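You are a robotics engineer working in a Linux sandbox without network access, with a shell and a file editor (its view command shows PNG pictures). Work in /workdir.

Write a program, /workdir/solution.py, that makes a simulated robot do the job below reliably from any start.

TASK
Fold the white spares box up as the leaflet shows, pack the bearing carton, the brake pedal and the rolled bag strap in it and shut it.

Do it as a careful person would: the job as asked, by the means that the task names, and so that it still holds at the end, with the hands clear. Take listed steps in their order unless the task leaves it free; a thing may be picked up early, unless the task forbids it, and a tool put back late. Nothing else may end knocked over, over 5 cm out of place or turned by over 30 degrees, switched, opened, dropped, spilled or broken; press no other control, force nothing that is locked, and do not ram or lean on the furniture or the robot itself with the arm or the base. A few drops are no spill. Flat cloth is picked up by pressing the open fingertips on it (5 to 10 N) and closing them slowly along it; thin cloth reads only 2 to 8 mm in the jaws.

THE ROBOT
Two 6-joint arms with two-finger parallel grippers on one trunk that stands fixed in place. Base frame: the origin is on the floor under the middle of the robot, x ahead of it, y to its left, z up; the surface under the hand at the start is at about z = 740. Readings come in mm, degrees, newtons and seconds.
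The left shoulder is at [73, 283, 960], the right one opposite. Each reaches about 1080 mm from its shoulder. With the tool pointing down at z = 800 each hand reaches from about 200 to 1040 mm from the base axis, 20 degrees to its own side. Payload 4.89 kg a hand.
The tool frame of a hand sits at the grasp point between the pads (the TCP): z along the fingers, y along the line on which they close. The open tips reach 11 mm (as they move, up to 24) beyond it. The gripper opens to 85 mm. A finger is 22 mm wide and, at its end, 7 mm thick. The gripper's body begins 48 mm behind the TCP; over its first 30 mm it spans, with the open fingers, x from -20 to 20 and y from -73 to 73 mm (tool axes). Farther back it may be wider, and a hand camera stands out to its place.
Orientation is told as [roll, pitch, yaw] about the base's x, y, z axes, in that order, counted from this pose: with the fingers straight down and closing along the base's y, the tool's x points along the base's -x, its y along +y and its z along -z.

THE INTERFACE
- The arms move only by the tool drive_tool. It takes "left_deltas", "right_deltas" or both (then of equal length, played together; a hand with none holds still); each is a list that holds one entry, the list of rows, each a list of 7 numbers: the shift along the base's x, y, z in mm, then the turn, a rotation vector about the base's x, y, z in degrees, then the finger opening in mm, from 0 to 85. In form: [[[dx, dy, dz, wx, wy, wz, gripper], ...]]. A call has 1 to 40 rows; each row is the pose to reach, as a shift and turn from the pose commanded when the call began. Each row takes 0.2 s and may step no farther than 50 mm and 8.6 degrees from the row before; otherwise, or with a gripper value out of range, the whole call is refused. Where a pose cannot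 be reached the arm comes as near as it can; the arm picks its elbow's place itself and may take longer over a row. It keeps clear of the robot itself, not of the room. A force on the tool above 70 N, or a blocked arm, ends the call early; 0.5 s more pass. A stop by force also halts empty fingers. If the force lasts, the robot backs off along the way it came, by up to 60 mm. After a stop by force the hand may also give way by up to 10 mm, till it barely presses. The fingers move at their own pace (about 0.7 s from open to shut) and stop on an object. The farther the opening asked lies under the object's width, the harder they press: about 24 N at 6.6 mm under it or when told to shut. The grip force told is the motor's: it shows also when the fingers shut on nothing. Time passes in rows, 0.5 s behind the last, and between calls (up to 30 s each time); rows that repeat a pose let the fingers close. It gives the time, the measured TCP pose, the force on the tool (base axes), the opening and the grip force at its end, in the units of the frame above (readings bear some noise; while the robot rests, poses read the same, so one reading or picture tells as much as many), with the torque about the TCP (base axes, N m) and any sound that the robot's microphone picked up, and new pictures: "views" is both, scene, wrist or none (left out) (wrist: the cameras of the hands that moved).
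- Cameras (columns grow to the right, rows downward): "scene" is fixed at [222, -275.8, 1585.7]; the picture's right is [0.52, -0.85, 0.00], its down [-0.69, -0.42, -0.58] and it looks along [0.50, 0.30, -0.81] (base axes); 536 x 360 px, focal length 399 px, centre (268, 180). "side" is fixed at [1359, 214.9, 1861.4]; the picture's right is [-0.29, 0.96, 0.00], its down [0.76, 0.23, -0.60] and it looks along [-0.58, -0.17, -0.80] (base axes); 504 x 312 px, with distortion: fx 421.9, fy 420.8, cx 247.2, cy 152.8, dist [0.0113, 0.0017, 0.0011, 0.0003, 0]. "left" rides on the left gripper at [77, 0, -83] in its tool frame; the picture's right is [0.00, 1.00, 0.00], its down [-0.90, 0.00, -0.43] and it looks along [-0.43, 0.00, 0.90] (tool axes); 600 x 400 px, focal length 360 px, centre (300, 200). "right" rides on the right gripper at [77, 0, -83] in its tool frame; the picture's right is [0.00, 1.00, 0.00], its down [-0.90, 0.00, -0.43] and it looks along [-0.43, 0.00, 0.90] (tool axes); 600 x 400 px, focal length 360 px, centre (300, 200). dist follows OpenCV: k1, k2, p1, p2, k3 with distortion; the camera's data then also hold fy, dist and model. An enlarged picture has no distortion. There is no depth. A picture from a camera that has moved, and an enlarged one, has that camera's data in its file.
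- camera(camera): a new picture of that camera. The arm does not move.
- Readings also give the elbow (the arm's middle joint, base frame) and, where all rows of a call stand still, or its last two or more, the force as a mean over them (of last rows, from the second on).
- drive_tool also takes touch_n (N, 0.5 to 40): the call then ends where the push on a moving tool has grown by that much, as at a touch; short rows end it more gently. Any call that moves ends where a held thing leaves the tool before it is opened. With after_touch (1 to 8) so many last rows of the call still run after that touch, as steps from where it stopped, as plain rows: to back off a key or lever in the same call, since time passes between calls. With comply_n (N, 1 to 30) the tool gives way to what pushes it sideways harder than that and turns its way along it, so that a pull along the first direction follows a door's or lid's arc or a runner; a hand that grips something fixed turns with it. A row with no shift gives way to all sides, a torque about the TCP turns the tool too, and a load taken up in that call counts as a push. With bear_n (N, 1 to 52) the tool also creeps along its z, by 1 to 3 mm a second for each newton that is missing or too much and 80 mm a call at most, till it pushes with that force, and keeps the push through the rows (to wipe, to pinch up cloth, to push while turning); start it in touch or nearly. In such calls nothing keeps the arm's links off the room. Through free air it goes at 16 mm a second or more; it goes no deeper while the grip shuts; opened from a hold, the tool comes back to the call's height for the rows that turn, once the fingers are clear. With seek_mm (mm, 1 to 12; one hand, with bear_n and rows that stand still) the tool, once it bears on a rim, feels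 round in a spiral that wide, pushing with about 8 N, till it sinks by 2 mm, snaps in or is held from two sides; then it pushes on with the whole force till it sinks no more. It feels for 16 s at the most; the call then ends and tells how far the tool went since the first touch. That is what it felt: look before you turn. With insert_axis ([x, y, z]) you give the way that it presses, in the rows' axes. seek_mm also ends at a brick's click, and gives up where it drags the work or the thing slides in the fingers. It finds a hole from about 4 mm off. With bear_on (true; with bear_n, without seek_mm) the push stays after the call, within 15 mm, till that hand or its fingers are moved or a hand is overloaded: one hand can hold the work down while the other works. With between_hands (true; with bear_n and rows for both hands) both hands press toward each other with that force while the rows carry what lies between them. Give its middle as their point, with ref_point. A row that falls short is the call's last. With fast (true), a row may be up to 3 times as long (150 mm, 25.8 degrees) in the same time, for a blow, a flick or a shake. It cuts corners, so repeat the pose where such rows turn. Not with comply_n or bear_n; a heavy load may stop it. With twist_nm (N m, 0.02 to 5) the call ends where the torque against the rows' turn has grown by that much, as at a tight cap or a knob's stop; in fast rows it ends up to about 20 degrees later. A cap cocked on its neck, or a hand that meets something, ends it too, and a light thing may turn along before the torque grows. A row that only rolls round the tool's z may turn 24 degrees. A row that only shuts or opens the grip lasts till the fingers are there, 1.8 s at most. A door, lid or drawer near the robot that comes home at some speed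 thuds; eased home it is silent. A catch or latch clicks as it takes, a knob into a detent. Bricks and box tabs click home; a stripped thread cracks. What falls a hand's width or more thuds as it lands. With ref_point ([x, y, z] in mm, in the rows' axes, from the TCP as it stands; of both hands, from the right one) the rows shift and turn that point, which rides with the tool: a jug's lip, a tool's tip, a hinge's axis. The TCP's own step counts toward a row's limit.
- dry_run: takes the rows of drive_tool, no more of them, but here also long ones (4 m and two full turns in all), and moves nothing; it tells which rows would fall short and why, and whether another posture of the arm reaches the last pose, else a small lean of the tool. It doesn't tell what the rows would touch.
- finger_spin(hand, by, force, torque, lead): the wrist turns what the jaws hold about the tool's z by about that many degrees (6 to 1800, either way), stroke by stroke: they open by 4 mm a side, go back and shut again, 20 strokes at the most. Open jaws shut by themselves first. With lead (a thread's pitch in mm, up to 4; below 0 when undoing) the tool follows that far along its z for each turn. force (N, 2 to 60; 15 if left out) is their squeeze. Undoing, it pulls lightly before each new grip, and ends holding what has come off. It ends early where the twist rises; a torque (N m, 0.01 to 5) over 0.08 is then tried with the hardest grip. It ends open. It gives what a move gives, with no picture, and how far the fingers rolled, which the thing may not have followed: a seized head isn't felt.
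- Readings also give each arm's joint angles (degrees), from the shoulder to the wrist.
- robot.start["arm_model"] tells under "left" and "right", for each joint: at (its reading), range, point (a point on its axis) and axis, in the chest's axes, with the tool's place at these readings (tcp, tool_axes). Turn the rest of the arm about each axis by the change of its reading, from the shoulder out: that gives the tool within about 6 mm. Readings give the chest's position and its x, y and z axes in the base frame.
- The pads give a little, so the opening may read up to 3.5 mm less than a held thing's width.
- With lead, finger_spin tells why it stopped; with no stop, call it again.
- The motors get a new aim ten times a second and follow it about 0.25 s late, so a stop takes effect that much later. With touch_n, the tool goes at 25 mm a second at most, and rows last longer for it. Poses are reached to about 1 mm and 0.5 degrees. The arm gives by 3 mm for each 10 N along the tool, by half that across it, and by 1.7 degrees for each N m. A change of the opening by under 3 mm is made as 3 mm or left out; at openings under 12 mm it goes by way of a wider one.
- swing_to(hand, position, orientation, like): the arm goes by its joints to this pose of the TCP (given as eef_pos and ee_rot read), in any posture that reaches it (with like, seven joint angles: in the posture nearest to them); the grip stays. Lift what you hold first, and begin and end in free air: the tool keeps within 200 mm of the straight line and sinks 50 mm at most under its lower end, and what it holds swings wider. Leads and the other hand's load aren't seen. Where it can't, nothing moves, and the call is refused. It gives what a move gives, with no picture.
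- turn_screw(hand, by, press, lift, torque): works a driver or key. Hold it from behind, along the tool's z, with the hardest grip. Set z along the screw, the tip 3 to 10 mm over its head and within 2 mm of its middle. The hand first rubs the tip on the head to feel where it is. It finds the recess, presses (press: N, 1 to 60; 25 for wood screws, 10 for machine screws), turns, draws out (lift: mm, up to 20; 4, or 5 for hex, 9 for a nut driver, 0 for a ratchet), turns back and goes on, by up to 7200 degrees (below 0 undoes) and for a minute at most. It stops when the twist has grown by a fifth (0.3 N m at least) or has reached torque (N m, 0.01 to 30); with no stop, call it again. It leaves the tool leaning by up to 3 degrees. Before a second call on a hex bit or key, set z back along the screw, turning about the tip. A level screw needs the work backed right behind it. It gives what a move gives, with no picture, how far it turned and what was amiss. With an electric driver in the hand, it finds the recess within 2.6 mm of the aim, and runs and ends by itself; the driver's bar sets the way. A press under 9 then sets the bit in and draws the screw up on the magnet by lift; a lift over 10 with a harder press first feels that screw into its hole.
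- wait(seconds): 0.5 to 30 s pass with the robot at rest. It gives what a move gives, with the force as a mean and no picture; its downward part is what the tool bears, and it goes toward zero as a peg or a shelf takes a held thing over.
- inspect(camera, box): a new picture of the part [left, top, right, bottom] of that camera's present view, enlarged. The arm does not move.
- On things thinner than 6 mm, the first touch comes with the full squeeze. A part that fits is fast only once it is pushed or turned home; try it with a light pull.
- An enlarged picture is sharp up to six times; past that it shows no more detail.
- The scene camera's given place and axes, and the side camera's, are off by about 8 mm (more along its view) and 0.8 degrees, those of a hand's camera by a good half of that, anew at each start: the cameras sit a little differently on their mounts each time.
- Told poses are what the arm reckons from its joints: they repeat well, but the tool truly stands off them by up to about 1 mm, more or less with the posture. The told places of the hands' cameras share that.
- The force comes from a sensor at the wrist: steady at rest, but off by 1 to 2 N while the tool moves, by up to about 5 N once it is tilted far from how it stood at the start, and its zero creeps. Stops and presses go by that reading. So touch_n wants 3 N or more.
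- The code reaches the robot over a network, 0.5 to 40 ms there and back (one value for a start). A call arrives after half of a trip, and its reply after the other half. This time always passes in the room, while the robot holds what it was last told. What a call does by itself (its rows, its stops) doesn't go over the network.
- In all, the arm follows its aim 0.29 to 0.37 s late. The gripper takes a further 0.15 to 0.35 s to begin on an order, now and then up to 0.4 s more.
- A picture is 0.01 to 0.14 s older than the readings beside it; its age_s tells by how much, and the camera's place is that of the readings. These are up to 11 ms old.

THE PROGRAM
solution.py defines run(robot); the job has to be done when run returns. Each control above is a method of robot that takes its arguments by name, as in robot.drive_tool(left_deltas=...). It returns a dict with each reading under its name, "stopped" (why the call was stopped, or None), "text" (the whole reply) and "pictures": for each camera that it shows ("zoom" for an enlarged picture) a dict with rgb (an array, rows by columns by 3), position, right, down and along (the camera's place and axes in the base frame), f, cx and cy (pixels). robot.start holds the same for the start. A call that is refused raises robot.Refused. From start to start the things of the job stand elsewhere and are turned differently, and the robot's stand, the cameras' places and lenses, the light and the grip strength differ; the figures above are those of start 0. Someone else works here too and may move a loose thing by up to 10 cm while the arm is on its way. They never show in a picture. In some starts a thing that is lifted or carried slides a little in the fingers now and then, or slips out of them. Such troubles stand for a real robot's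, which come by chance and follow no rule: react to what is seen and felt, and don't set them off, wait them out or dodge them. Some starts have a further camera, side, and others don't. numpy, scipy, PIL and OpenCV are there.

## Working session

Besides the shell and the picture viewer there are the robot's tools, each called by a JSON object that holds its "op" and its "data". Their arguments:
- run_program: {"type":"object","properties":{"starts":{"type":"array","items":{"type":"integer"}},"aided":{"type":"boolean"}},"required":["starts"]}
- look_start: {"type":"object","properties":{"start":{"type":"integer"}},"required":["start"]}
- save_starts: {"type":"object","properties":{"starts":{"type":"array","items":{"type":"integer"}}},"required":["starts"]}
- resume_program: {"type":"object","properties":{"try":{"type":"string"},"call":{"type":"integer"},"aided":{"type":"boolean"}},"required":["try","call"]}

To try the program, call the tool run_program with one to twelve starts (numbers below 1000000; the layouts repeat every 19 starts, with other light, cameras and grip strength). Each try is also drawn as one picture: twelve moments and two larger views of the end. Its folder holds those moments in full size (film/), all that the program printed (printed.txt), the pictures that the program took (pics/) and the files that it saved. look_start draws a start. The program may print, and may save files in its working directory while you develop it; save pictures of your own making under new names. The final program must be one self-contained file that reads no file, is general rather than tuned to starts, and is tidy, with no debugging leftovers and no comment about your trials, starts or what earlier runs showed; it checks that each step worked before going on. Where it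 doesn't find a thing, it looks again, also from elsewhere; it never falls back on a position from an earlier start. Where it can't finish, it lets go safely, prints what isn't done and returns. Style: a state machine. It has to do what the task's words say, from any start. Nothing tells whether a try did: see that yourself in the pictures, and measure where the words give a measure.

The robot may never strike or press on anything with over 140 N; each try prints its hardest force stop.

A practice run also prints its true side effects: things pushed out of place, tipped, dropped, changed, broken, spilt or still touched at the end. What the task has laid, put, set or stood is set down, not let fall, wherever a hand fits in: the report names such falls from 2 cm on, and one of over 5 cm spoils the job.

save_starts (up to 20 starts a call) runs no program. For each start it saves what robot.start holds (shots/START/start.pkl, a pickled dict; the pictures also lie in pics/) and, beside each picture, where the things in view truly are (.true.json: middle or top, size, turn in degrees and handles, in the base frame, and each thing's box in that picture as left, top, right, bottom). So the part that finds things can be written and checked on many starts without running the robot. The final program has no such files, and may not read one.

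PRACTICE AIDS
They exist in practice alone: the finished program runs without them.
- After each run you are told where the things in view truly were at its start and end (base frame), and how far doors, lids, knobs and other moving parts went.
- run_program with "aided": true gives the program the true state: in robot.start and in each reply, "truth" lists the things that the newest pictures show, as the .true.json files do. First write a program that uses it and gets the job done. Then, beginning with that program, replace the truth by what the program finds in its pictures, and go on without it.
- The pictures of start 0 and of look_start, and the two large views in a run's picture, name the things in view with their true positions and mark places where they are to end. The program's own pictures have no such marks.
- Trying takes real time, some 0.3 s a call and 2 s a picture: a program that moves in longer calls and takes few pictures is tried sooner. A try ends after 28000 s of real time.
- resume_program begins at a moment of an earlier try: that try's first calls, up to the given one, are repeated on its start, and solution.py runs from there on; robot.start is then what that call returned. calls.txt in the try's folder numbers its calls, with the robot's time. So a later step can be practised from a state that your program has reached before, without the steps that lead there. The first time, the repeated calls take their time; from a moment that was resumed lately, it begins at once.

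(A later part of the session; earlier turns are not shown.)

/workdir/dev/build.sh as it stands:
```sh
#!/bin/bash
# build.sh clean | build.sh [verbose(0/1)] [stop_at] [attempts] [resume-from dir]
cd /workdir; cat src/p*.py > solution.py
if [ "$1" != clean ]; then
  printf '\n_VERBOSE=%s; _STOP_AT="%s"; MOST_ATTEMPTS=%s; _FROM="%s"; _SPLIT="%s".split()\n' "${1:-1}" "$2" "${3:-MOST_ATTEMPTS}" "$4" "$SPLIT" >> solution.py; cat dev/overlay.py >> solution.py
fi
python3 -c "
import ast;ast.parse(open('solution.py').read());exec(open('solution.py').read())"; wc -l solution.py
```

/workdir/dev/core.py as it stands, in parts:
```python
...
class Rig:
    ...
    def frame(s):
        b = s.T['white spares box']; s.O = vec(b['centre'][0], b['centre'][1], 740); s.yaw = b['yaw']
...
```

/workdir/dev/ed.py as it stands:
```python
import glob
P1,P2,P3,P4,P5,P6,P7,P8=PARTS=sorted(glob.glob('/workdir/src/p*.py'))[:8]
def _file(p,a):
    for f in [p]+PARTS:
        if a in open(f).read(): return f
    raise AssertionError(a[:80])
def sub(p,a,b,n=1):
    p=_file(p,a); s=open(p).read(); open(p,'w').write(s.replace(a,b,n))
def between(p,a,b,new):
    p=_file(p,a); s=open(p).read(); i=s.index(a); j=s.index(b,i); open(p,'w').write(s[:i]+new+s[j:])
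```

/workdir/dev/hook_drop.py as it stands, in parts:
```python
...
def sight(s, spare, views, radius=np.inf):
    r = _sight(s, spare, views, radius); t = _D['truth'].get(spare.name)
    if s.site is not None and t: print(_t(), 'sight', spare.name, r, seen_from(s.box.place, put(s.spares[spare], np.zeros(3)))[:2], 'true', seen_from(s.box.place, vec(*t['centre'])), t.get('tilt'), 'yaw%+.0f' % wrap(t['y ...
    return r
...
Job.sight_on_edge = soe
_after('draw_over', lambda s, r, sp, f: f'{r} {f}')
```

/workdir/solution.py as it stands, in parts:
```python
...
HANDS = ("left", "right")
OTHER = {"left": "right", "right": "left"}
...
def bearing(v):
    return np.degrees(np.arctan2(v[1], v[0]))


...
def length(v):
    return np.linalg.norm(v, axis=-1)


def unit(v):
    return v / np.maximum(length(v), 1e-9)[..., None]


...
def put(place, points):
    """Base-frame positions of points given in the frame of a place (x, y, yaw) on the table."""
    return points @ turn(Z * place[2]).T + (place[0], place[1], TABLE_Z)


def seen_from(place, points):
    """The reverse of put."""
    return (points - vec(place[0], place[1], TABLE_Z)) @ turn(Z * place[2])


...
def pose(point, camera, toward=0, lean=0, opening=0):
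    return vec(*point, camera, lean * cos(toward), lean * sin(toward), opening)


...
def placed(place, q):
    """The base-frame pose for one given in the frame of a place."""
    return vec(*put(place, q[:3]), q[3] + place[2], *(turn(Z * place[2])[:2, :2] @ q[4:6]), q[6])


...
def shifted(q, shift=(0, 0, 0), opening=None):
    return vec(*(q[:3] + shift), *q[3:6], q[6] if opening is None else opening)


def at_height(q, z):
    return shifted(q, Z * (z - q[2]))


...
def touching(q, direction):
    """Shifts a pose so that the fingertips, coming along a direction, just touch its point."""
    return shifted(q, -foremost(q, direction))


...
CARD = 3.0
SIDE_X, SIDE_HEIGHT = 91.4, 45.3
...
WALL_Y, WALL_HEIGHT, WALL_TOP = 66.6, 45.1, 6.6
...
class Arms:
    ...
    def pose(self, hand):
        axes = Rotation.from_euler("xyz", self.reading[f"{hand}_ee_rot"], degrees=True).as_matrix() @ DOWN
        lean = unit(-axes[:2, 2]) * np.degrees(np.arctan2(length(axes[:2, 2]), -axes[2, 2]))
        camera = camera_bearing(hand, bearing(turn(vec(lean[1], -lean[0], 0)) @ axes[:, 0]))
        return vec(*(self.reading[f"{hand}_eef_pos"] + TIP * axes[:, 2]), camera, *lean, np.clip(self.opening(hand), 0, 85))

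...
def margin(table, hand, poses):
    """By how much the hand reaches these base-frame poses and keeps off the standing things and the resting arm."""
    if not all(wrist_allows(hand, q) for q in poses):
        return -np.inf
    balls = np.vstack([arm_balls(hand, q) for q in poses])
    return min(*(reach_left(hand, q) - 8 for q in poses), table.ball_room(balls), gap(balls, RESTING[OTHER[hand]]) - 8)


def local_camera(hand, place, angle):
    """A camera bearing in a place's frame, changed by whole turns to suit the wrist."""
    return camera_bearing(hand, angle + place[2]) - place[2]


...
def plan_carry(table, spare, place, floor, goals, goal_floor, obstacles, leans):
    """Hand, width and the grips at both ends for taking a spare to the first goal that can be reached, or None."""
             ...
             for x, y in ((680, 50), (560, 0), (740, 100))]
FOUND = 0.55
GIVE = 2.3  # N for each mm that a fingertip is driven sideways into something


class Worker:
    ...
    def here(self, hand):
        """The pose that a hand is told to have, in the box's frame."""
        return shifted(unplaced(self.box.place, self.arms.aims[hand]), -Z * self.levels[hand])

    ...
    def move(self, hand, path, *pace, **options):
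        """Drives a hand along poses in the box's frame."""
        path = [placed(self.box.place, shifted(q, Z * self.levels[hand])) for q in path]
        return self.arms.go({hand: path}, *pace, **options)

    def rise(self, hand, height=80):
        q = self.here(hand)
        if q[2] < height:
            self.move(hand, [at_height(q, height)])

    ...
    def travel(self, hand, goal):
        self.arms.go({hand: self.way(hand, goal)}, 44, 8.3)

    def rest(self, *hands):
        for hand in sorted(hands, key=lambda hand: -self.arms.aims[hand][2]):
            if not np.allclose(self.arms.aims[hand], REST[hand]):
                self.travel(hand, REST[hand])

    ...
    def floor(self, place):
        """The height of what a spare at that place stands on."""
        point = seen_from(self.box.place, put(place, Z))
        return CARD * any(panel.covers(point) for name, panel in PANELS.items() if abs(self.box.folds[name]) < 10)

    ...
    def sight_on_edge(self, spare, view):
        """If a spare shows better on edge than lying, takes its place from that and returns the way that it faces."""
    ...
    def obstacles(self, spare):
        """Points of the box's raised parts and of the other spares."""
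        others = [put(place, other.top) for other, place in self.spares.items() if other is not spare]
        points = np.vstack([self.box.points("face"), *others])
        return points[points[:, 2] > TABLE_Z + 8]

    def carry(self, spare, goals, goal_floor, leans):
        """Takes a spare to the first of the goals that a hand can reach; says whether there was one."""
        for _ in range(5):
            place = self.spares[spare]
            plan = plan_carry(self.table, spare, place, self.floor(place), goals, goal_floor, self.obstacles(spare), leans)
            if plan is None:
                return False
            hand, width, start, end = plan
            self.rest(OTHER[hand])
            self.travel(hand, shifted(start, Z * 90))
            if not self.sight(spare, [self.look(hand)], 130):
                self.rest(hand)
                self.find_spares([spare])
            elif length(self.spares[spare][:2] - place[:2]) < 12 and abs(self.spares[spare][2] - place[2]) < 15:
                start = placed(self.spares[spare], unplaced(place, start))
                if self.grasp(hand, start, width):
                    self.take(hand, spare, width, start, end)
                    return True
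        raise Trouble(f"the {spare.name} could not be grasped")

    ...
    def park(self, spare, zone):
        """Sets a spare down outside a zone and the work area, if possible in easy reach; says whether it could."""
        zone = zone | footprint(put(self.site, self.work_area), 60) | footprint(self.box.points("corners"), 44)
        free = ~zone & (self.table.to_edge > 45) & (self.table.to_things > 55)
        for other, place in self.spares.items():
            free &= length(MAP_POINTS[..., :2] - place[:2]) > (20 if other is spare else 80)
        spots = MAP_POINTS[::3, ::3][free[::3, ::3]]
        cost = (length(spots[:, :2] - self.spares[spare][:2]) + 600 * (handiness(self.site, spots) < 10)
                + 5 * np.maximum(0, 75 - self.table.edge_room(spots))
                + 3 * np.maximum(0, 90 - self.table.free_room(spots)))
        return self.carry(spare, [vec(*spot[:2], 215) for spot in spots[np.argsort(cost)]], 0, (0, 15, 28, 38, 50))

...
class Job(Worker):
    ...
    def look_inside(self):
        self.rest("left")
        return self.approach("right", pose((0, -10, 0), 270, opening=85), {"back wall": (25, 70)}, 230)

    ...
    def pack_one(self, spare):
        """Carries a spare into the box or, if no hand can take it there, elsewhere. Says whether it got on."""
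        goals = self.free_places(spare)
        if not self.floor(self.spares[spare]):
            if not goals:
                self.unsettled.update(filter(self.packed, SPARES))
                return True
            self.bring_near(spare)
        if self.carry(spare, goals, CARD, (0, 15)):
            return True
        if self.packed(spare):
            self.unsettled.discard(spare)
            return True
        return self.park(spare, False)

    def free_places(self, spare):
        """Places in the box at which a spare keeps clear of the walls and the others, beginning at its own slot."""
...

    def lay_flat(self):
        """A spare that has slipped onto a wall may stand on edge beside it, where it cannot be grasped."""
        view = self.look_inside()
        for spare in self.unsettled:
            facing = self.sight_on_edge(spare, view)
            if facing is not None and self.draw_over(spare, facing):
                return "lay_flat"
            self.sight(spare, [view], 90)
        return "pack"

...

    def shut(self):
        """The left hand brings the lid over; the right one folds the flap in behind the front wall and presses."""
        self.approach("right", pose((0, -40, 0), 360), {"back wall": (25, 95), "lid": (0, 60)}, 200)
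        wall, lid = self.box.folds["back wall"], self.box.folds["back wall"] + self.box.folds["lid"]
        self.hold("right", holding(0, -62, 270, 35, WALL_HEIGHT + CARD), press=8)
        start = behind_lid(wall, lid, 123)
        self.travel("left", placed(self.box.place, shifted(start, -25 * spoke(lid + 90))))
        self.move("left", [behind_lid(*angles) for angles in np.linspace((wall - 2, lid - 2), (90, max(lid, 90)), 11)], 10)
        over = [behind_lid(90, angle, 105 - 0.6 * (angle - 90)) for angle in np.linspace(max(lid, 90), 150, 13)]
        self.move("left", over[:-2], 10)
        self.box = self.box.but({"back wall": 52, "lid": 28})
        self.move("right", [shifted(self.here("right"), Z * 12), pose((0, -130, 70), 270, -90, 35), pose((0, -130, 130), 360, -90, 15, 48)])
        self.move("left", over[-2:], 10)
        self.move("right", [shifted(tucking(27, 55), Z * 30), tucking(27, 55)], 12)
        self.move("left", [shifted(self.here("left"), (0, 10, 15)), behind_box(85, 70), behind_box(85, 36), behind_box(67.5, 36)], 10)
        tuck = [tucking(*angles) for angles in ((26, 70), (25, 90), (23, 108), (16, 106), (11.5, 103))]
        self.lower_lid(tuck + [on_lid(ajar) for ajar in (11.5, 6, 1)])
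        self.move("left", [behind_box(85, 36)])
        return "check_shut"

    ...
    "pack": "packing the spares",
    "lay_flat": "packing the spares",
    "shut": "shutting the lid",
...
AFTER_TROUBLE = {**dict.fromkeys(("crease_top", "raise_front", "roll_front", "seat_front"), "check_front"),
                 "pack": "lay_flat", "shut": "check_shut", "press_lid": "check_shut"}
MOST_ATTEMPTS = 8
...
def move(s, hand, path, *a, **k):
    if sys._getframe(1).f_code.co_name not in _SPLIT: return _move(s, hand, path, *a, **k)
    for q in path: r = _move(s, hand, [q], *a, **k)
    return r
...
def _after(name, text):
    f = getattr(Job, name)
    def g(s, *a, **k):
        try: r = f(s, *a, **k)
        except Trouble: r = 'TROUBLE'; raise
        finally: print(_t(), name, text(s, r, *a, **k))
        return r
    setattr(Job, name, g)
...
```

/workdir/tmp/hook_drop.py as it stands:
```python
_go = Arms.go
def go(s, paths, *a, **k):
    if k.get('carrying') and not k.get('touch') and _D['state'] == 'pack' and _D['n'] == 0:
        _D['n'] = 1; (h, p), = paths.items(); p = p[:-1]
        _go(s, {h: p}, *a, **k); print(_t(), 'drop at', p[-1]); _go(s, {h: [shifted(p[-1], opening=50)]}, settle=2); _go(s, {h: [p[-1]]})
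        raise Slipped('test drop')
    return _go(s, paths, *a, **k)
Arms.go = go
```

```bash
cd /workdir && cut -c1-200 runs/054_start28/log.txt | head -70
```

```text
resumed /workdir/runs/045_start28/states.pkl pack
[345 842] loc#0 r s0.91 [-0.2 -0.3 -0.1] bw42 | true d[-2.2 -2. ] yaw-0.3 fl51 fw89 iw92 lbe86 ls90 lw98 rbe85 rs89 rw96 wt87
[348 847] sight brake pedal True [282.4 -53.3] true [280.5 -54.2   8. ] 0 yaw+1
[351 853] grasp ok
[354 862] DROP brake pedal 6 [ 83.5 -12.8  60.3 259.9]
[354 862] take r brake pedal [ 679. -263.  743.  180.    0.    0.] -> [568.   2. 746. 214.] now [ 678.9 -263.     0. ] TROUBLE
Trouble while packing the spares: test drop.
[369 884] sight brake pedal False [284.7 -49.9] true [75.  -4.1 20. ] 90 yaw+38
[369 884] sight bearing carton True [219.4 -94.3] true [216.9 -95.9   9. ] 0 yaw+89
[369 884] sight rolled bag strap True [186.3  72.6] true [183.9  71.3   9. ] 0 yaw-83
[371 892] ===== recover -> None cpu4
[374 897] loc#6 r s0.90 [ 1.3 -1.1  0.7] bw42 | true d[-2.1 -2.3] yaw-0.4 fl51 fw89 iw92 lbe86 ls90 lw98 rbe85 rs89 rw96 wt87
[374 897] on_edge#6 brake pedal [1.  0.1 0. ] 0.41 0.65 0.43 [75.1 -5. ] ('true', array([73.3, -5.4, 20. ]), 90)
[378 907] draw_over True [1.  0.1 0. ]
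[379 908] ===== lay_flat -> lay_flat cpu1
[383 912] loc#7 r s0.92 [-0.1  0.   0.1] bw42 | true d[-2.  -2.3] yaw-0.4 fl51 fw89 iw92 lbe86 ls90 lw98 rbe85 rs89 rw96 wt87
[383 912] on_edge#7 brake pedal None 0.73 0.40 0.42 [75.1 -5. ] ('true', array([57.2, -7.8, 11. ]), 180)
[383 912] sight brake pedal True [59.1 -5.4] true [57.2 -7.8 11. ] 180 yaw+0
[384 913] ===== lay_flat -> pack cpu1
[387 916] loc#8 r s0.92 [-0.1  0.1 -0.1] bw42 | true d[-2.  -2.3] yaw-0.4 fl51 fw89 iw92 lbe86 ls90 lw98 rbe85 rs89 rw96 wt87
[391 926] sight bearing carton True [213.9 -98.6] true [214.1 -99.1   9. ] 0 yaw+89
[394 933] grasp ok
[397 940] DROP bearing carton -6 [ 96.2 -37.9  59.6 323.9]
[397 940] take l bearing carton [ 603. -232.  743.  216.    0.    0.] -> [576.  -9. 746. 304.] now [ 603.3 -231.5   36. ] TROUBLE
Trouble while packing the spares: test drop.
[412 963] sight brake pedal True [58.9 -6.8] true [58.3 -6.3 11. ] 180 yaw+0
[412 963] sight bearing carton True [151.8 -53.7] true [150.6 -55.5   9. ] 180 yaw-90
[412 963] sight rolled bag strap True [186.3  71. ] true [183.8  70.5   9. ] 0 yaw-83
[414 972] ===== recover -> None cpu4
[417 976] loc#14 r s0.89 [ 1.3 -0.2  0.3] bw42 | true d[-2.  -2.2] yaw-0.3 fl51 fw89 iw92 lbe86 ls90 lw98 rbe85 rs89 rw96 wt87
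[417 976] on_edge#14 bearing carton None 0.81 0.76 0.67 [150.6 -55.4] ('true', array([149.4, -57.1,   9. ]), 180)
[417 976] sight bearing carton True [151.5 -55.3] true [149.4 -57.1   9. ] 180 yaw-90
[417 976] on_edge#14 brake pedal None 0.74 0.41 0.40 [58. -8.] ('true', array([57.3, -7.6, 11. ]), 180)
[417 976] sight brake pedal True [59.3 -6.1] true [57.3 -7.6 11. ] 180 yaw+0
[418 978] ===== lay_flat -> pack cpu1
[421 980] loc#15 r s0.92 [ 1.   1.  -0.1] bw42 | true d[-1.8 -3.6] yaw-0.2 fl51 fw89 iw92 lbe86 ls90 lw98 rbe85 rs89 rw96 wt87
[425 990] sight bearing carton True [150.4 -58.4] true [149.7 -58.3   9. ] 180 yaw-90
[428 997] grasp ok
[434 1007] sight bearing carton True [15.  4.] true [14.1  3.7 12. ] 180 yaw-90
[434 1007] take l bearing carton [ 601. -156.  743.  139.    0.    0.] -> [577.  -9. 746. 124.] now [576.8  -8.6 -56. ] 
[438 1013] sight rolled bag strap True [183.8  67.2] true [183.3  67.6   9. ] 0 yaw-83
[443 1023] grasp >> missed 64
[446 1026] sight rolled bag strap True [166.2 -11.8] true [164.6 -11.6   9. ] 0 yaw-83
[449 1029] sight rolled bag strap True [164.9 -11.6] true [164.6 -11.6   9. ] 0 yaw-83
[452 1036] grasp ok
[455 1042] DROP rolled bag strap 6 [ 84.8  -5.8  59.9 180.5]
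[455 1042] take l rolled bag strap [ 648. -141.  743.  125.    0.    0.] -> [540.  45. 746. 124.] now [ 648.1 -141.3    5. ] TROUBLE
Trouble while packing the spares: test drop.
[458 1045] STOP stopped in row 3 (left hand): the held thing left the tool; the commanded pose is now the measured one
[471 1064] sight brake pedal True [61.6 -8.5] true [58.2 -6.9 11. ] 180 yaw-4
[471 1064] sight bearing carton True [15.6  5.7] true [14.6  5.4 12. ] 180 yaw-90
[471 1064] sight rolled bag strap False [165.5  -8.9] true [79.2 -4.2 39. ] 83 yaw+37
[473 1072] ===== recover -> None cpu4
[476 1077] loc#25 r s0.89 [2.2 0.5 0.4] bw42 | true d[-2.  -4.2] yaw-0.2 fl51 fw89 iw92 lbe86 ls90 lw98 rbe85 rs89 rw96 wt87
[476 1077] on_edge#25 rolled bag strap [1.  0.1 0. ] 0.37 0.55 0.55 [84.3 -2.9] ('true', array([78.4, -6.9, 39. ]), 83)
[480 1086] draw_over True [1.  0.1 0. ]
[481 1087] ===== lay_flat -> lay_flat cpu1
[485 1091] loc#26 r s0.89 [-1.5 -1.3  0.1] bw42 | true d[-2.2 -2.2] yaw-0.3 fl51 fw89 iw92 lbe86 ls90 lw98 rbe85 rs89 rw96 wt87
[485 1091] on_edge#26 rolled bag strap None 0.73 0.45 0.42 [84.1 -1. ] ('true', array([65.8, -3.7, 28. ]), 180)
[485 1091] sight rolled bag strap True [71.7  2.1] true [65.8 -3.7 28. ] 180 yaw+39
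[485 1091] on_edge#26 brake pedal None 0.53 0.41 0.44 [60.6 -9.1] ('true', array([57.1, -7.5, 11. ]), 180)
[485 1091] sight brake pedal True [59.8 -5. ] true [57.1 -7.5 11. ] 180 yaw+0
[486 1094] ===== lay_flat -> pack cpu1
[489 1096] loc#27 r s0.91 [ 0.3 -0.   0.1] bw42 | true d[-2.4 -2.4] yaw-0.4 fl51 fw89 iw92 lbe86 ls90 lw98 rbe85 rs89 rw96 wt87
Trouble while packing the spares: there is no way to move the brake pedal.
[501 1113] sight brake pedal False [61.  -3.6] true [58.3 -6.1 11. ] 180 yaw+0
[501 1113] sight bearing carton True [15.7  6.6] true [14.8  6.3 12. ] 180 yaw-90
[501 1113] sight rolled bag strap True [ 78. -13.] true [66.9 -2.3 28. ] 180 yaw+39
[503 1122] ===== recover -> None cpu4
[506 1126] loc#32 r s0.89 [ 1.6 -0.7  0.4] bw42 | true d[-2.5 -2.1] yaw-0.3 fl51 fw89 iw92 lbe86 ls90 lw98 rbe85 rs89 rw96 wt87
```

View /workdir/runs/054_start28/film.png

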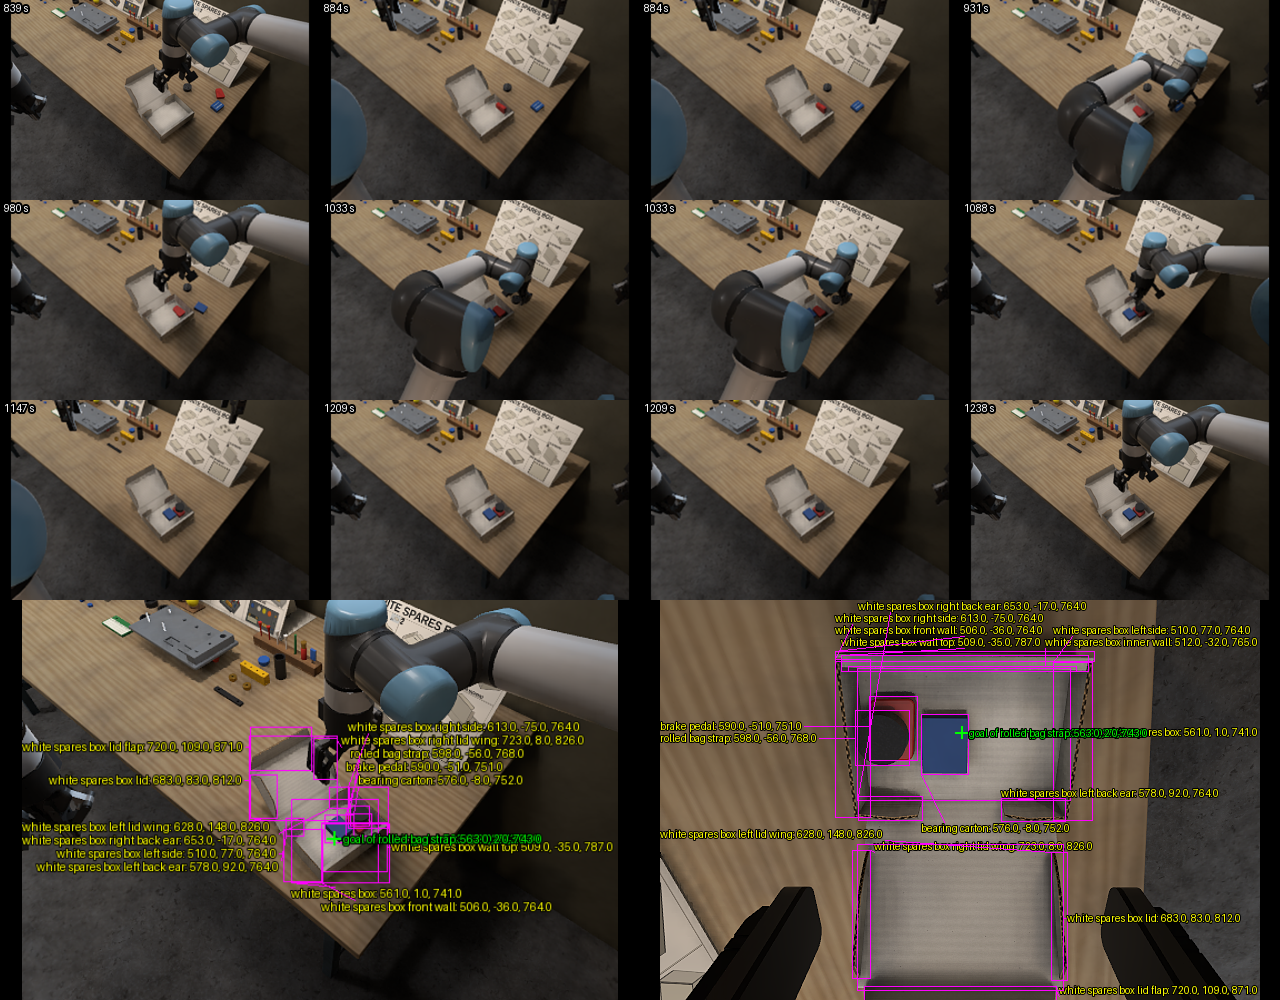

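```bash
cd /workdir && grep -l "slipped" runs/*/log.txt runs/*/printed.txt 2>/dev/null | sort -u; for f in $(grep -l "slipped from" runs/*/log.txt); do echo "== $f"; grep -n -B3 -A0 "slipped from" $f | cut -c1-220; done | head -120; ls runs | wc -l
```

```text
runs/033_start2/log.txt
runs/033_start2/printed.txt
runs/039_start2/log.txt
runs/039_start2/printed.txt
runs/047_start29/log.txt
runs/047_start29/printed.txt
runs/051_start34/log.txt
runs/051_start34/printed.txt
runs/051_start43/log.txt
runs/051_start43/printed.txt
== runs/033_start2/log.txt
2-[43 68] ===== survey -> first_side cpu7
3-[50 81] STOP stopped in row 12 (right hand): the held thing left the tool; the commanded pose is now the measured one
4-[50 81] take r brake pedal [588. -78. 743. 210.   0.   0.] -> [ 736. -352.  743.  215.] now [587.6 -78.   30. ] TROUBLE
5:Trouble while folding the sides: it slipped from the fingers.
== runs/039_start2/log.txt
63-[344 803] ===== stand_up -> pack cpu1
64-[351 816] STOP stopped in row 8 (right hand): the held thing left the tool; the commanded pose is now the measured one
65-[351 816] take r brake pedal [ 735. -351.  743.  216.    0.    0.] -> [577. -34. 746. 215.] now [ 735.4 -350.8   36. ] TROUBLE
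66:Trouble while packing the spares: it slipped from the fingers.
== runs/047_start29/log.txt
5-[62 108] grasp ok
6-[63 110] STOP stopped in row 5 (left hand): the held thing left the tool; the commanded pose is now the measured one
7-[63 110] take l bearing carton [ 552. -161.  743.  187.    0.    0.] -> [880. 164. 743. 215.] now [ 552.  -161.4    7. ] TROUBLE
8:Trouble while folding the sides: it slipped from the fingers.
--
83-[454 1023] grasp ok
84-[455 1027] STOP stopped in row 19 (left hand): the held thing left the tool; the commanded pose is now the measured one
85-[455 1027] take l bearing carton [880. 164. 743. 216.   0.   0.] -> [ 736. -136.  743.  215.] now [880. 164.  36.] TROUBLE
86:Trouble while bringing the spares near: it slipped from the fingers.
== runs/051_start34/log.txt
50-[266 622] grasp ok
51-[267 624] STOP stopped in row 5 (right hand): the held thing left the tool; the commanded pose is now the measured one
52-[267 624] take r brake pedal [929.   8. 745. 216. -12.  -9.] -> [ 809. -184.  745.  215.] now [928.1   7.3  36. ] TROUBLE
53:Trouble while bringing the spares near: it slipped from the fingers.
--
57-[303 689] grasp ok
58-[304 691] STOP stopped in row 8 (right hand): the held thing left the tool; the commanded pose is now the measured one
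59-[304 691] take r bearing carton [ 905. -194.  743.  124.    0.    0.] -> [ 796. -268.  743.  125.] now [ 905.1 -194.3 -146. ] TROUBLE
60:Trouble while bringing the spares near: it slipped from the fingers.
== runs/051_start43/log.txt
73-[377 925] grasp ok
74-[378 928] STOP stopped in row 12 (left hand): the held thing left the tool; the commanded pose is now the measured one
75-[378 928] take l bearing carton [700.  21. 743. 214.   0.   0.] -> [565. 101. 746. 125.] now [700.1  21.1  34. ] TROUBLE
76:Trouble while packing the spares: it slipped from the fingers.
--
79-[405 981] grasp ok
80-[406 983] STOP stopped in row 5 (left hand): the held thing left the tool; the commanded pose is now the measured one
81-[406 983] take l bearing carton [662.  44. 743. 189.   0.   0.] -> [564. 101. 746. 125.] now [661.5  43.6   9. ] TROUBLE
82:Trouble while packing the spares: it slipped from the fingers.
98
```

```bash
cd /workdir && cat > /tmp/e.py <<'EOF'
exec(open('/workdir/dev/ed.py').read())
between(P8,'    def lay_flat(','    def shut(','''    def draw_clear(self):
        """A spare that has slipped may stand on edge, or lie too close to a wall to be grasped."""
        for spare in self.unsettled:
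            for draws_left in (3, 2, 1, 0):
                view = self.look_inside()
                for other in set(SPARES) - {spare}:
                    self.sight(other, [view], 40)
                line = self.sight_on_edge(spare, view)
                if line is None and self.sight(spare, [view], 90) and self.cramped(spare):
                    line = unit(self.in_box(spare) * (1, 1, 0))
                if line is None or not draws_left:
                    break
                self.draw(spare, line)
        return "pack"

    def in_box(self, spare):
        """The middle of a spare's top in the box's frame."""
        return seen_from(self.box.place, put(self.spares[spare], Z * spare.height))

    def cramped(self, spare):
        near_wall = 25 < length(self.in_box(spare)[:2]) < 140
        return near_wall and self.plan(spare, self.free_places(spare), CARD, PACK_LEANS) is None

    def draw(self, spare, line):
        """Sets one edge of the fingertips on a spare and draws it along a line, away from the walls."""
        top = self.in_box(spare)
        inside = np.all(np.abs(top[:2]) < (SIDE_X, WALL_Y))
        away = line * np.sign(line @ top) * (-1 if inside else 1)
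        pokes = [(hand, pose(top + 2 * away - 6 * Z, local_camera(hand, self.box.place, bearing(away) + twist),
                             bearing(-away), 10)) for hand in HANDS for twist in (90, -90)]
        hand, q = max(pokes, key=lambda poke: margin(self.table, poke[0], [placed(self.box.place, poke[1])]))
        self.rest(OTHER[hand])
        self.travel(hand, placed(self.box.place, at_height(touching(q, -Z), 80)))
        if self.move(hand, [touching(q, -Z)], 4, touch=3):
            q = self.here(hand)
            self.move(hand, [shifted(q, -Z), shifted(q, 30 * away - 3 * Z)], 3)
        self.rise(hand)

''')
sub(P8,'"lay_flat": "packing','"draw_clear": "packing')
sub(P8,'"pack": "lay_flat"','"pack": "draw_clear"')
sub(P8,'if self.carry(spare, goals, CARD, (0, 15)):','if self.carry(spare, goals, CARD, PACK_LEANS):')
sub(P7,'''    def carry(self, spare, goals, goal_floor, leans):''','''    def plan(self, spare, goals, goal_floor, leans):
        place = self.spares[spare]
        return plan_carry(self.table, spare, place, self.floor(place), goals, goal_floor, self.obstacles(spare), leans)

    def carry(self, spare, goals, goal_floor, leans):''')
sub(P7,'''            place = self.spares[spare]
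            plan = plan_carry(self.table, spare, place, self.floor(place), goals, goal_floor, self.obstacles(spare), leans)
''','''            place, plan = self.spares[spare], self.plan(spare, goals, goal_floor, leans)
''')
sub(P7,'0, (0, 15, 28, 38, 50))','0, PARK_LEANS)')
sub(P7,'FOUND = 0.55\n','FOUND = 0.55\nPACK_LEANS, PARK_LEANS = (0, 15), (0, 15, 28, 38, 50)\n')
s=open('/workdir/dev/hook_drop.py').read()
s=s.replace("_after('draw_over',","_after('draw',")
open('/workdir/dev/hook_drop.py','w').write(s)
EOF
python3 /tmp/e.py; dev/build.sh 1 shut 9 045_start28; cat dev/hook_drop.py >> solution.py; echo "_DROPS=dict(br=[6], be=[12], ro=[6])" >> solution.py
```

```text
1969 solution.py
```

{"op": "resume_program", "data": {"try": "045_start28", "call": 342, "aided": true}}

```text
start 28: the program ran to its end; ended at 1562 s after 400 calls; force stops 0; side effects: sp pedal was dropped, not set down; brake pedal was let fall 5 cm into its place; picture: runs/055_start28/film.png
truly, at the start (base frame, mm): white spares box middle [667.0, 21.0, 741.0], turned -120.0 degrees; bearing carton middle [401.0, -40.0, 749.0], turned 109.0 degrees; white spares box inside top [669.0, 20.0, 743.0], turned -120.0 degrees; brake pedal middle [677.0, -262.0, 748.0], turned -179.0 degrees; rolled bag strap middle [852.0, 116.0, 749.0], turned -82.0 degrees; white spares box left front ear middle [645.0, 166.0, 741.0], turned to -0.0 degrees (shut 90.0, open 0.0); white spares box left side middle [724.0, 120.0, 741.0], turned to 0.0 degrees (shut 90.0, open 0.0); white spares box left back ear middle [801.0, 76.0, 741.0], turned to 0.0 degrees (shut 90.0, open 0.0); white spares box wall top middle [568.0, 79.0, 741.0], turned to -0.0 degrees (shut 90.0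, open 0.0); white spares box right back ear middle [687.0, -122.0, 741.0], turned to 0.0 degrees (shut 90.0, open 0.0); white spares box front wall middle [590.0, 66.0, 741.0], turned to -0.0 degrees (shut 90.0, open 0.0); white spares box inner wall middle [546.0, 92.0, 741.0], turned to -0.0 degrees (shut 90.0, open 0.0); white spares box right side middle [610.0, -78.0, 741.0], turned to 0.0 degrees (shut 90.0, open 0.0); white spares box right lid wing middle [768.0, -157.0, 742.0], turned to 0.0 degrees (shut 90.0, open 0.0); white spares box right front ear middle [531.0, -32.0, 741.0], turned to -0.0 degrees (shut 90.0, open 0.0); box leaflet middle [931.0, -244.0, 873.0], turned -137.0 degrees
truly, at the end (base frame, mm): white spares box middle [540.0, 7.0, 741.0], turned -58.0 degrees; bearing carton middle [521.0, -30.0, 763.0], turned -85.0 degrees; white spares box inside top [541.0, 8.0, 743.0], turned -58.0 degrees; brake pedal middle [557.0, -16.0, 751.0], turned -167.0 degrees; rolled bag strap middle [724.0, -112.0, 749.0], turned -78.0 degrees; white spares box right lid wing middle [702.0, 8.0, 826.0], turned to 96.0 degrees (shut 90.0, open 0.0); white spares box lid flap middle [704.0, 109.0, 870.0], turned to 50.7 degrees (shut 90.0, open 0.0); box leaflet middle [932.0, -244.0, 873.0], turned -137.0 degrees; white spares box left lid wing middle [613.0, 152.0, 826.0], turned to 98.5 degrees (shut 90.0, open 0.0); white spares box lid middle [665.0, 85.0, 811.0], turned to -0.3 degrees (shut 90.0, open 0.0); white spares box right back ear middle [630.0, -15.0, 764.0], turned to 84.8 degrees (shut 90.0, open 0.0); white spares box right side middle [588.0, -71.0, 764.0], turned to 89.0 degrees (shut 90.0, open 0.0)
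truly, parts that move: white spares box left front ear turns from 90 (shut) to 0 (open) degrees: -0 at the start, -0 to -0 on the way, -0 at the end; white spares box left side turns from 90 (shut) to 0 (open) degrees: 0 at the start, 0 to 90 on the way, 90 at the end; white spares box left back ear turns from 90 (shut) to 0 (open) degrees: 0 at the start, 0 to 86 on the way, 86 at the end; white spares box wall top turns from 90 (shut) to 0 (open) degrees: -0 at the start, -0 to 86.6 on the way, 86.6 at the end; white spares box right back ear turns from 90 (shut) to 0 (open) degrees: 0 at the start, 0 to 84.9 on the way, 84.8 at the end; white spares box front wall turns from 90 (shut) to 0 (open) degrees: -0 at the start, -0 to 89.4 on the way, 89.4 at the end; white spares box inner wall turns from 90 (shut) to 0 (open) degrees: -0 at the start, -0 to 92.5 on the way, 92.5 at the end; white spares box right side turns from 90 (shut) to 0 (open) degrees: 0 at the start, 0 to 89 on the way, 89 at the end
[354 861] Trouble while packing the spares: test drop.
[413 967] Trouble while packing the spares: test drop.
[511 1160] Trouble while packing the spares: the bearing carton was not found.
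[544 1219] Trouble while packing the spares: the bearing carton was not found.
[577 1277] Trouble while packing the spares: the bearing carton was not found.
[610 1335] Trouble while packing the spares: the bearing carton was not found.
[643 1392] Trouble while packing the spares: the bearing carton was not found.
[676 1449] Trouble while packing the spares: the bearing carton was not found.
[709 1507] Trouble while packing the spares: the bearing carton was not found.
[742 1562] Trouble while packing the spares: the bearing carton was not found.
[742 1562] Not done: packing the spares and all that follows.
```

```bash
cd /workdir && cut -c1-170 runs/055_start28/log.txt | grep -v "loc#" | head -90
```

```text
resumed /workdir/runs/045_start28/states.pkl pack
[348 846] sight brake pedal True [281.9 -54.5] true [280.  -55.4   8. ] 0 yaw+1
[351 853] grasp ok
[354 861] DROP brake pedal 6 [ 85.3 -13.5  60.4 259.7]
[354 861] take r brake pedal [ 679. -263.  743.  180.    0.    0.] -> [568.   2. 746. 214.] now [ 678.9 -263.     0. ] TROUBLE
Trouble while packing the spares: test drop.
[369 883] sight brake pedal False [284.5 -49.9] true [73.5 -4.1 20. ] 90 yaw+22
[369 883] sight bearing carton True [219.1 -94.2] true [216.6 -95.8   9. ] 0 yaw+89
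[369 883] sight rolled bag strap True [186.7  72.4] true [183.8  71.4   9. ] 0 yaw-83
[371 892] ===== recover -> None cpu4
[374 896] sight rolled bag strap True [185.   68.4] true [183.1  66.7   9. ] 0 yaw-83
[374 896] sight bearing carton False [215.9 -99.4] true [ 213.3 -101.     9. ] 0 yaw+89
[374 896] on_edge#6 brake pedal [ 1.  -0.2  0. ] 0.40 0.67 0.49 [72.8 -6.2] ('true', array([71.6, -7. , 20. ]), 90)
[378 906] draw None [ 1.  -0.2  0. ]
[382 910] sight rolled bag strap True [185.   70.5] true [183.2  68.9   9. ] 0 yaw-83
[382 910] sight bearing carton False [216.7 -97.1] true [214.2 -98.7   9. ] 0 yaw+89
[382 910] on_edge#7 brake pedal [ 1.  -0.2  0. ] 0.39 0.67 0.49 [73.2 -4.6] ('true', array([72. , -5.5, 20. ]), 90)
[386 920] draw None [ 1.  -0.2  0. ]
[390 924] sight rolled bag strap True [184.7  70.3] true [183.2  69.1   9. ] 0 yaw-83
[390 924] sight bearing carton False [216.8 -96.8] true [214.3 -98.4   9. ] 0 yaw+89
[390 924] on_edge#8 brake pedal [ 1.  -0.2  0. ] 0.40 0.67 0.50 [72.9 -4.9] ('true', array([71.5, -6.1, 20. ]), 90)
[394 933] draw None [ 1.  -0.2  0. ]
[398 938] sight rolled bag strap True [184.6  69.6] true [183.1  68.4   9. ] 0 yaw-83
[398 938] sight bearing carton False [216.7 -97.5] true [214.1 -99.2   9. ] 0 yaw+89
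[398 938] on_edge#9 brake pedal [ 1.  -0.2  0. ] 0.40 0.67 0.49 [72.3 -5.3] ('true', array([71.4, -6.7, 20. ]), 90)
[399 939] ===== draw_clear -> pack cpu3
[406 952] sight bearing carton True [213.9 -98.4] true [213.7 -99.3   9. ] 0 yaw+89
[409 959] grasp ok
[412 965] STOP stopped in row 1 (left hand): the held thing left the tool; the commanded pose is now the measured one
[413 967] DROP bearing carton 12 [ 78.5 -25.4  60.3 334.6]
[413 967] take l bearing carton [ 604. -232.  743.  216.    0.    0.] -> [581. -17. 746. 304.] now [ 603.9 -231.6   36. ] TROUBLE
Trouble while packing the spares: test drop.
[428 989] sight brake pedal False [71.6  5.8] true [71.6 -2.1 20. ] 90 yaw-4
[428 989] sight bearing carton False [218.2 -79.8] true [ 30.3 -29.6  23. ] 90 yaw+32
[428 989] sight rolled bag strap True [181.5  85.3] true [178.5  85.    9. ] 0 yaw-83
[430 998] ===== recover -> None cpu5
[433 1002] sight rolled bag strap True [180.1  82.4] true [178.6  81.2   9. ] 0 yaw-83
[433 1002] sight brake pedal False [70.3  3.9] true [70.2 -4.  20. ] 90 yaw-4
[433 1002] on_edge#16 bearing carton [0.8 0.6 0. ] 0.48 0.53 0.68 [ 30.5 -29.2] ('true', array([ 28.4, -30.7,  23. ]), 90)
[438 1020] draw None [0.8 0.6 0. ]
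[442 1030] sight rolled bag strap True [181.   85.9] true [179.5  84.7   9. ] 0 yaw-83
[442 1030] sight brake pedal False [71.6  6.8] true [70.4 -2.7 20. ] 90 yaw-4
[442 1030] on_edge#17 bearing carton [0.8 0.6 0. ] 0.45 0.51 0.67 [ 31.7 -27. ] ('true', array([ 29.3, -28.9,  23. ]), 90)
[447 1045] draw None [0.8 0.6 0. ]
[451 1053] sight rolled bag strap True [182.  88.] true [180.2  86.3   9. ] 0 yaw-83
[451 1053] sight brake pedal False [72.1  8.7] true [70.6 -3.1 20. ] 90 yaw-4
[451 1053] on_edge#18 bearing carton [0.8 0.6 0. ] 0.47 0.50 0.67 [ 31.8 -27.7] ('true', array([ 29.4, -29.1,  23. ]), 90)
[456 1068] draw None [0.8 0.6 0. ]
[460 1076] sight rolled bag strap True [182.7  90.1] true [180.8  89.2   9. ] 0 yaw-83
[460 1076] sight brake pedal False [72.5 11.9] true [70.3 -3.  20. ] 90 yaw-4
[460 1076] on_edge#19 bearing carton [0.8 0.6 0. ] 0.47 0.49 0.66 [ 31.7 -26.3] ('true', array([ 29.6, -28.1,  23. ]), 90)
[463 1080] sight rolled bag strap True [182.4  89.3] true [180.9  88.1   9. ] 0 yaw-83
[463 1080] sight bearing carton False [ 31.4 -26.8] true [ 29.2 -28.6  23. ] 90 yaw-89
[463 1080] on_edge#20 brake pedal [ 1.  -0.2  0. ] 0.39 0.62 0.51 [71.1 -3. ] ('true', array([70.1, -3.7, 20. ]), 90)
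[467 1090] draw None [ 1.  -0.2  0. ]
[471 1095] sight rolled bag strap True [182.8  89.1] true [181.   87.4   9. ] 0 yaw-83
[471 1095] sight bearing carton False [ 31.9 -28. ] true [ 29.7 -29.8  23. ] 90 yaw-89
[471 1095] on_edge#21 brake pedal [ 1. -0.  0.] 0.41 0.48 0.61 [55.4 -3.8] ('true', array([57.7, -2.6, 21. ]), 128)
[475 1104] draw None [ 1. -0.  0.]
[479 1109] sight rolled bag strap True [197.9  93. ] true [196.4  91.8   9. ] 0 yaw-83
[479 1109] sight bearing carton False [ 48.3 -24.9] true [ 29.  -27.8  23. ] 90 yaw-89
[479 1109] on_edge#22 brake pedal None 0.66 0.39 0.44 [71.6 -0.4] ('true', array([56.6,  3.3, 11. ]), 180)
[479 1109] sight brake pedal True [58.1  5.1] true [56.6  3.3 11. ] 180 yaw+0
[483 1121] draw None [1.  0.1 0. ]
[487 1125] sight rolled bag strap True [198.5  92.1] true [197.   90.9   9. ] 0 yaw-83
[487 1125] sight bearing carton False [ 48.3 -25.1] true [ 19.6 -37.4  23. ] 90 yaw-66
[487 1125] on_edge#23 brake pedal None 0.54 0.37 0.49 [58.3  4.8] ('true', array([26.9,  0.6, 11. ]), 180)
[487 1125] sight brake pedal True [29.2  4.1] true [26.9  0.6 11. ] 180 yaw+0
[488 1127] ===== draw_clear -> pack cpu10
[495 1141] sight bearing carton False [ 48.3 -25.1] true [ 19.6 -37.4  23. ] 90 yaw-66
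[501 1153] sight bearing carton False [ 48.3 -25.1] true [ 19.6 -37.4  23. ] 90 yaw-66
[506 1156] sight bearing carton False [ 48.3 -25.1] true [ 19.6 -37.4  23. ] 90 yaw-66
[511 1160] sight bearing carton False [ 48.3 -25.1] true [ 19.6 -37.4  23. ] 90 yaw-66
Trouble while packing the spares: the bearing carton was not found.
[523 1181] sight brake pedal True [29.3  1.3] true [28.   0.6 11. ] 180 yaw+0
[523 1181] sight bearing carton False [ 50.2 -24.5] true [ 21.8 -37.5  23. ] 90 yaw-66
[523 1181] sight rolled bag strap True [198.2  96.1] true [195.7  95.4   9. ] 0 yaw-83
[528 1198] sight bearing carton False [ 50.2 -24.5] true [ 21.8 -37.5  23. ] 90 yaw-66
[534 1210] sight bearing carton False [ 50.2 -24.5] true [ 21.8 -37.5  23. ] 90 yaw-66
[539 1214] sight bearing carton False [ 50.2 -24.5] true [ 21.8 -37.5  23. ] 90 yaw-66
[544 1219] sight bearing carton False [ 50.2 -24.5] true [ 21.8 -37.5  23. ] 90 yaw-66
Trouble while packing the spares: the bearing carton was not found.
[556 1242] sight brake pedal True [30.1  1.1] true [28.1  0.2 11. ] 180 yaw+2
[556 1242] sight bearing carton False [ 50.2 -24.9] true [ 21.8 -38.   23. ] 90 yaw-66
[556 1242] sight rolled bag strap True [197.9  96.6] true [195.6  95.2   9. ] 0 yaw-83
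[561 1258] sight bearing carton False [ 50.2 -24.9] true [ 21.8 -38.   23. ] 90 yaw-66
[567 1270] sight bearing carton False [ 50.2 -24.9] true [ 21.8 -38.   23. ] 90 yaw-66
[572 1273] sight bearing carton False [ 50.2 -24.9] true [ 21.8 -38.   23. ] 90 yaw-66
[577 1277] sight bearing carton False [ 50.2 -24.9] true [ 21.8 -38.   23. ] 90 yaw-66
Trouble while packing the spares: the bearing carton was not found.
```

```bash
cd /workdir && cat dev/tr.py; python3 dev/tr.py runs/055_start28 374 387 2>&1 | cut -c1-200; python3 dev/tr.py runs/055_start28 433 439 2>&1 | cut -c1-200;  echo; python3 dev/tr.py runs/054_start28 374 379 2>&1 | cut -c1-200
```

```text
# tr.py run first last : trace of drive calls in the box frame
exec(open('/workdir/dev/vlib.py').read())
d=glob.glob(f'/workdir/runs/{sys.argv[1]}*')[0]; K=pickle.load(open(d+'/looks.pkl','rb'))
A=Arms.__new__(Arms)
for c,st,r in pickle.load(open(d+'/trace.pkl','rb')):
    if int(sys.argv[2])<=c<=int(sys.argv[3]):
        nx=[l for l in K if l['call']>c and l['box']] or K[-1:]; pl=nx[0]['box'][0]; A.reading=r
        print(c,'%.0f'%r['t'],*[' '.join(f"{h[0]}{unplaced(pl,A.pose(h))[[0,1,2,4,5]].round(1)} F{(A.force(h)@turn(Z*pl[2])).round(1)} o{r[h+'_opening']:.1f} g{r[h+'_grip_force']:.0f}".split()) for h in HANDS if A.pose(h)[2]<900 and h[0] in (sys.argv+['lr'])[4]],(r['stopped'] or '')[:30],' '.join(w for w in r.get('folds','').split() if 'be' not in w))
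Traceback (most recent call last):
  File "/workdir/dev/tr.py", line 3, in <module>
    d=glob.glob(f'/workdir/runs/{sys.argv[1]}*')[0]; K=pickle.load(open(d+'/looks.pkl','rb'))
      ~~~~~~~~~~~~~~~~~~~~~~~~~~~~~~~~~~~~~~~~~~^^^
IndexError: list index out of range
Traceback (most recent call last):
  File "/workdir/dev/tr.py", line 3, in <module>
    d=glob.glob(f'/workdir/runs/{sys.argv[1]}*')[0]; K=pickle.load(open(d+'/looks.pkl','rb'))
      ~~~~~~~~~~~~~~~~~~~~~~~~~~~~~~~~~~~~~~~~~~^^^
IndexError: list index out of range

Traceback (most recent call last):
  File "/workdir/dev/tr.py", line 3, in <module>
    d=glob.glob(f'/workdir/runs/{sys.argv[1]}*')[0]; K=pickle.load(open(d+'/looks.pkl','rb'))
      ~~~~~~~~~~~~~~~~~~~~~~~~~~~~~~~~~~~~~~~~~~^^^
IndexError: list index out of range
```

```bash
cd /workdir && python3 dev/tr.py 055_start28 374 387 2>&1 | cut -c1-130; echo; python3 dev/tr.py 055_start28 433 439 2>&1 | cut -c1-130;  echo; python3 dev/tr.py 054_start28 374 379 2>&1 | cut -c1-130; echo;  python3 dev/tr.py 055_start28 463 484 2>&1 | cut -c1-130
```

```text
375 898 r[65.6 -4.5 80.1 9.9 -2.4] F[ 0.8 0.6 -0.7] o0.0 g27  bw42 fl51 fw89 iw92 ls90 rs89 rw96 wt87
376 901 r[65.5 -4.1 40.2 9.9 -2.3] F[1.3 1. 1.4] o0.0 g27 stopped in row 12 (right hand) bw42 fw89 iw92 ls90 lw98 rs89 rw96 wt87
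377 904 r[35.9 2.8 36.8 9.9 -2.4] F[1.3 1.4 0.2] o0.0 g28  bw42 fw89 iw92 ls90 lw98 rs89 rw96 wt87
378 906 r[36. 2.6 79.1 9.9 -2.4] F[ 1.1 0.8 -0.4] o0.0 g27  bw42 fw89 iw92 ls90 lw98 rs89 rw96 wt87
379 907 r[36. 2.6 78.9 9.9 -2.4] F[ 1. 1. -0.5] o0.0 g28  bw42 fw89 iw92 ls90 lw98 rs89 rw96 wt87
380 909  fl51 fw89 iw92 ls90 lw98 rs89 rw96 wt87
383 912 r[64.8 -3.3 80. 10. -1.9] F[ 0.8 -0.1 -0.5] o0.0 g29  bw42 fl51 fw89 iw92 ls90 rs89 rw96 wt87
384 915 r[64.9 -3.2 40.2 10. -1.9] F[1. 0. 1.1] o0.0 g29 stopped in row 13 (right hand) bw42 fw89 iw92 ls90 lw98 rs89 rw96 wt87
385 918 r[36. 3. 37.3 10. -1.9] F[ 1.3 0.5 -1.2] o0.0 g29  bw42 fw89 iw92 ls90 lw98 rs89 rw96 wt87
386 920 r[35.5 2.1 79.1 10. -2. ] F[ 0.8 0.9 -0.8] o0.0 g29  bw42 fw89 iw92 ls90 lw98 rs89 rw96 wt87
387 921 r[35.4 2.1 78.8 10. -1.9] F[ 0.8 0.9 -0.8] o0.0 g29  bw42 fw89 iw92 ls90 lw98 rs89 rw96 wt87

434 1006  fw89 ls90 lw98 rs89 wt87
435 1012 l[ 23.8 -34.2 79.9 8. 5.8] F[0.1 0.2 0.2] o0.0 g25  bw41 fw89 iw92 ls90 lw98 rs89 rw96 wt87
436 1015 l[ 24.8 -33.4 43.5 8. 5.9] F[0.5 0.2 1.2] o0.0 g25 stopped in row 12 (left hand): bw41 fw89 iw92 ls90 lw98 rs89 rw96 wt87
437 1018 l[ -0.2 -51.4 40.4 8. 5.9] F[0.9 0.3 0. ] o0.0 g25  bw41 fw89 iw92 ls90 lw98 rs89 rw96 wt87
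438 1020 l[ 0.1 -51. 78.3 7.9 5.8] F[ 0.6 -0.4 -0.3] o0.0 g26  bw41 fw89 iw92 ls90 lw98 rs89 rw96 wt87
439 1025  fw89 ls90 lw98 rs89 wt87

375 899 r[67.4 -5.3 80. 10. 0.7] F[ 0.8 0.4 -0.4] o0.0 g27  bw42 fl51 fw89 iw92 ls90 rs89 rw96 wt87
376 902 r[67.4 -5. 40.2 10. 0.7] F[0.8 0.7 0.9] o0.0 g28 stopped in row 13 (right hand) bw42 fw89 iw92 ls90 lw98 rs89 rw96 wt87
377 906 r[36. -7.8 37.2 10. 0.6] F[ 0.9 1.3 -0.5] o0.0 g27  bw42 fw89 iw92 ls90 lw98 rs89 rw96 wt87
378 907 r[35.7 -8. 79. 10. 0.6] F[ 1.4 1.1 -0.8] o0.0 g28  bw42 fw89 iw92 ls90 lw98 rs89 rw96 wt87

464 1083 r[62.8 -0.7 79.8 9.8 -2.5] F[ 0.7 0.4 -1. ] o0.0 g29  bw41 fl51 fw89 iw92 ls90 rs89 rw96 wt87
465 1086 r[62.9 -0.1 40.1 9.8 -2.5] F[ 0.7 0.7 -0.4] o0.0 g29 stopped in row 13 (right hand) bw41 fw89 iw92 ls90 lw98 rs89 rw96 wt
466 1089 r[33.8 6.2 37. 9.8 -2.5] F[ 2.1 1. -0.9] o0.0 g29  bw41 fw89 iw92 ls90 lw98 rs89 rw96 wt87
467 1090 r[33.6 6.1 78.6 9.8 -2.5] F[ 1.2 1. -0.9] o0.0 g29  bw41 fw89 iw92 ls90 lw98 rs89 rw96 wt87
468 1092 r[33.7 6.2 79. 9.8 -2.5] F[ 1.3 1.2 -0.8] o0.0 g28  bw41 fw89 iw92 ls90 lw98 rs89 rw96 wt87
469 1094  fl51 fw89 iw92 ls90 lw98 rs89 rw96 wt87
472 1098 r[47.6 -5.1 80.2 10. 0.1] F[ 0.4 1.3 -0.9] o0.0 g21  bw41 fw89 iw92 ls90 lw98 rs89 rw96 wt87
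473 1100 r[47.2 -4.1 42.2 10. -0. ] F[ 1.4 0.3 -0.7] o0.0 g21 stopped in row 12 (right hand) bw41 fw89 iw92 ls90 lw98 rs89 rw96 wt
474 1104 r[17.2 -4.4 40.6 10. 0.1] F[1.9 1.4 0.8] o0.0 g21  bw41 fw89 iw92 ls90 lw98 rs89 rw96 wt87
475 1104 r[16.9 -4.7 78.7 10. -0. ] F[ 1.1 1.4 -0.6] o0.0 g21  bw41 fw89 iw92 ls90 lw98 rs89 rw96 wt87
476 1106 r[17. -4.6 78.7 10. -0. ] F[ 1. 1.4 -0.7] o0.0 g21  bw41 fw89 iw92 ls90 lw98 rs89 rw96 wt87
477 1108  bw41 fl51 fw89 iw92 ls90 lw98 rs89 rw96 wt87
480 1113 r[50.1 4.1 80. 9.8 1. ] F[ 0.8 1.1 -0.6] o0.0 g29  bw41 fw89 iw92 ls90 lw98 rs89 rw96 wt87
481 1117 r[50.7 4.1 19.7 9.8 1. ] F[1.7 0.8 0. ] o0.0 g28 stopped in row 18 (right hand) bw41 fw89 iw92 ls90 lw98 rs89 rw96 wt87
482 1120 r[21.2 2.2 19.6 9.6 0.8] F[3.8 2.1 5.8] o0.0 g29  bw41 fw89 iw92 ls90 lw98 rs89 rw96 wt87
483 1121 r[20.3 1.5 78.8 9.7 1. ] F[ 0.9 0.9 -1.1] o0.0 g29  bw41 fw89 iw92 ls90 lw98 rs89 rw96 wt87
484 1122 r[20.2 1.6 78.9 9.7 1. ] F[ 1. 0.8 -1. ] o0.0 g29  bw41 fw89 iw92 ls90 lw98 rs89 rw96 wt87
```

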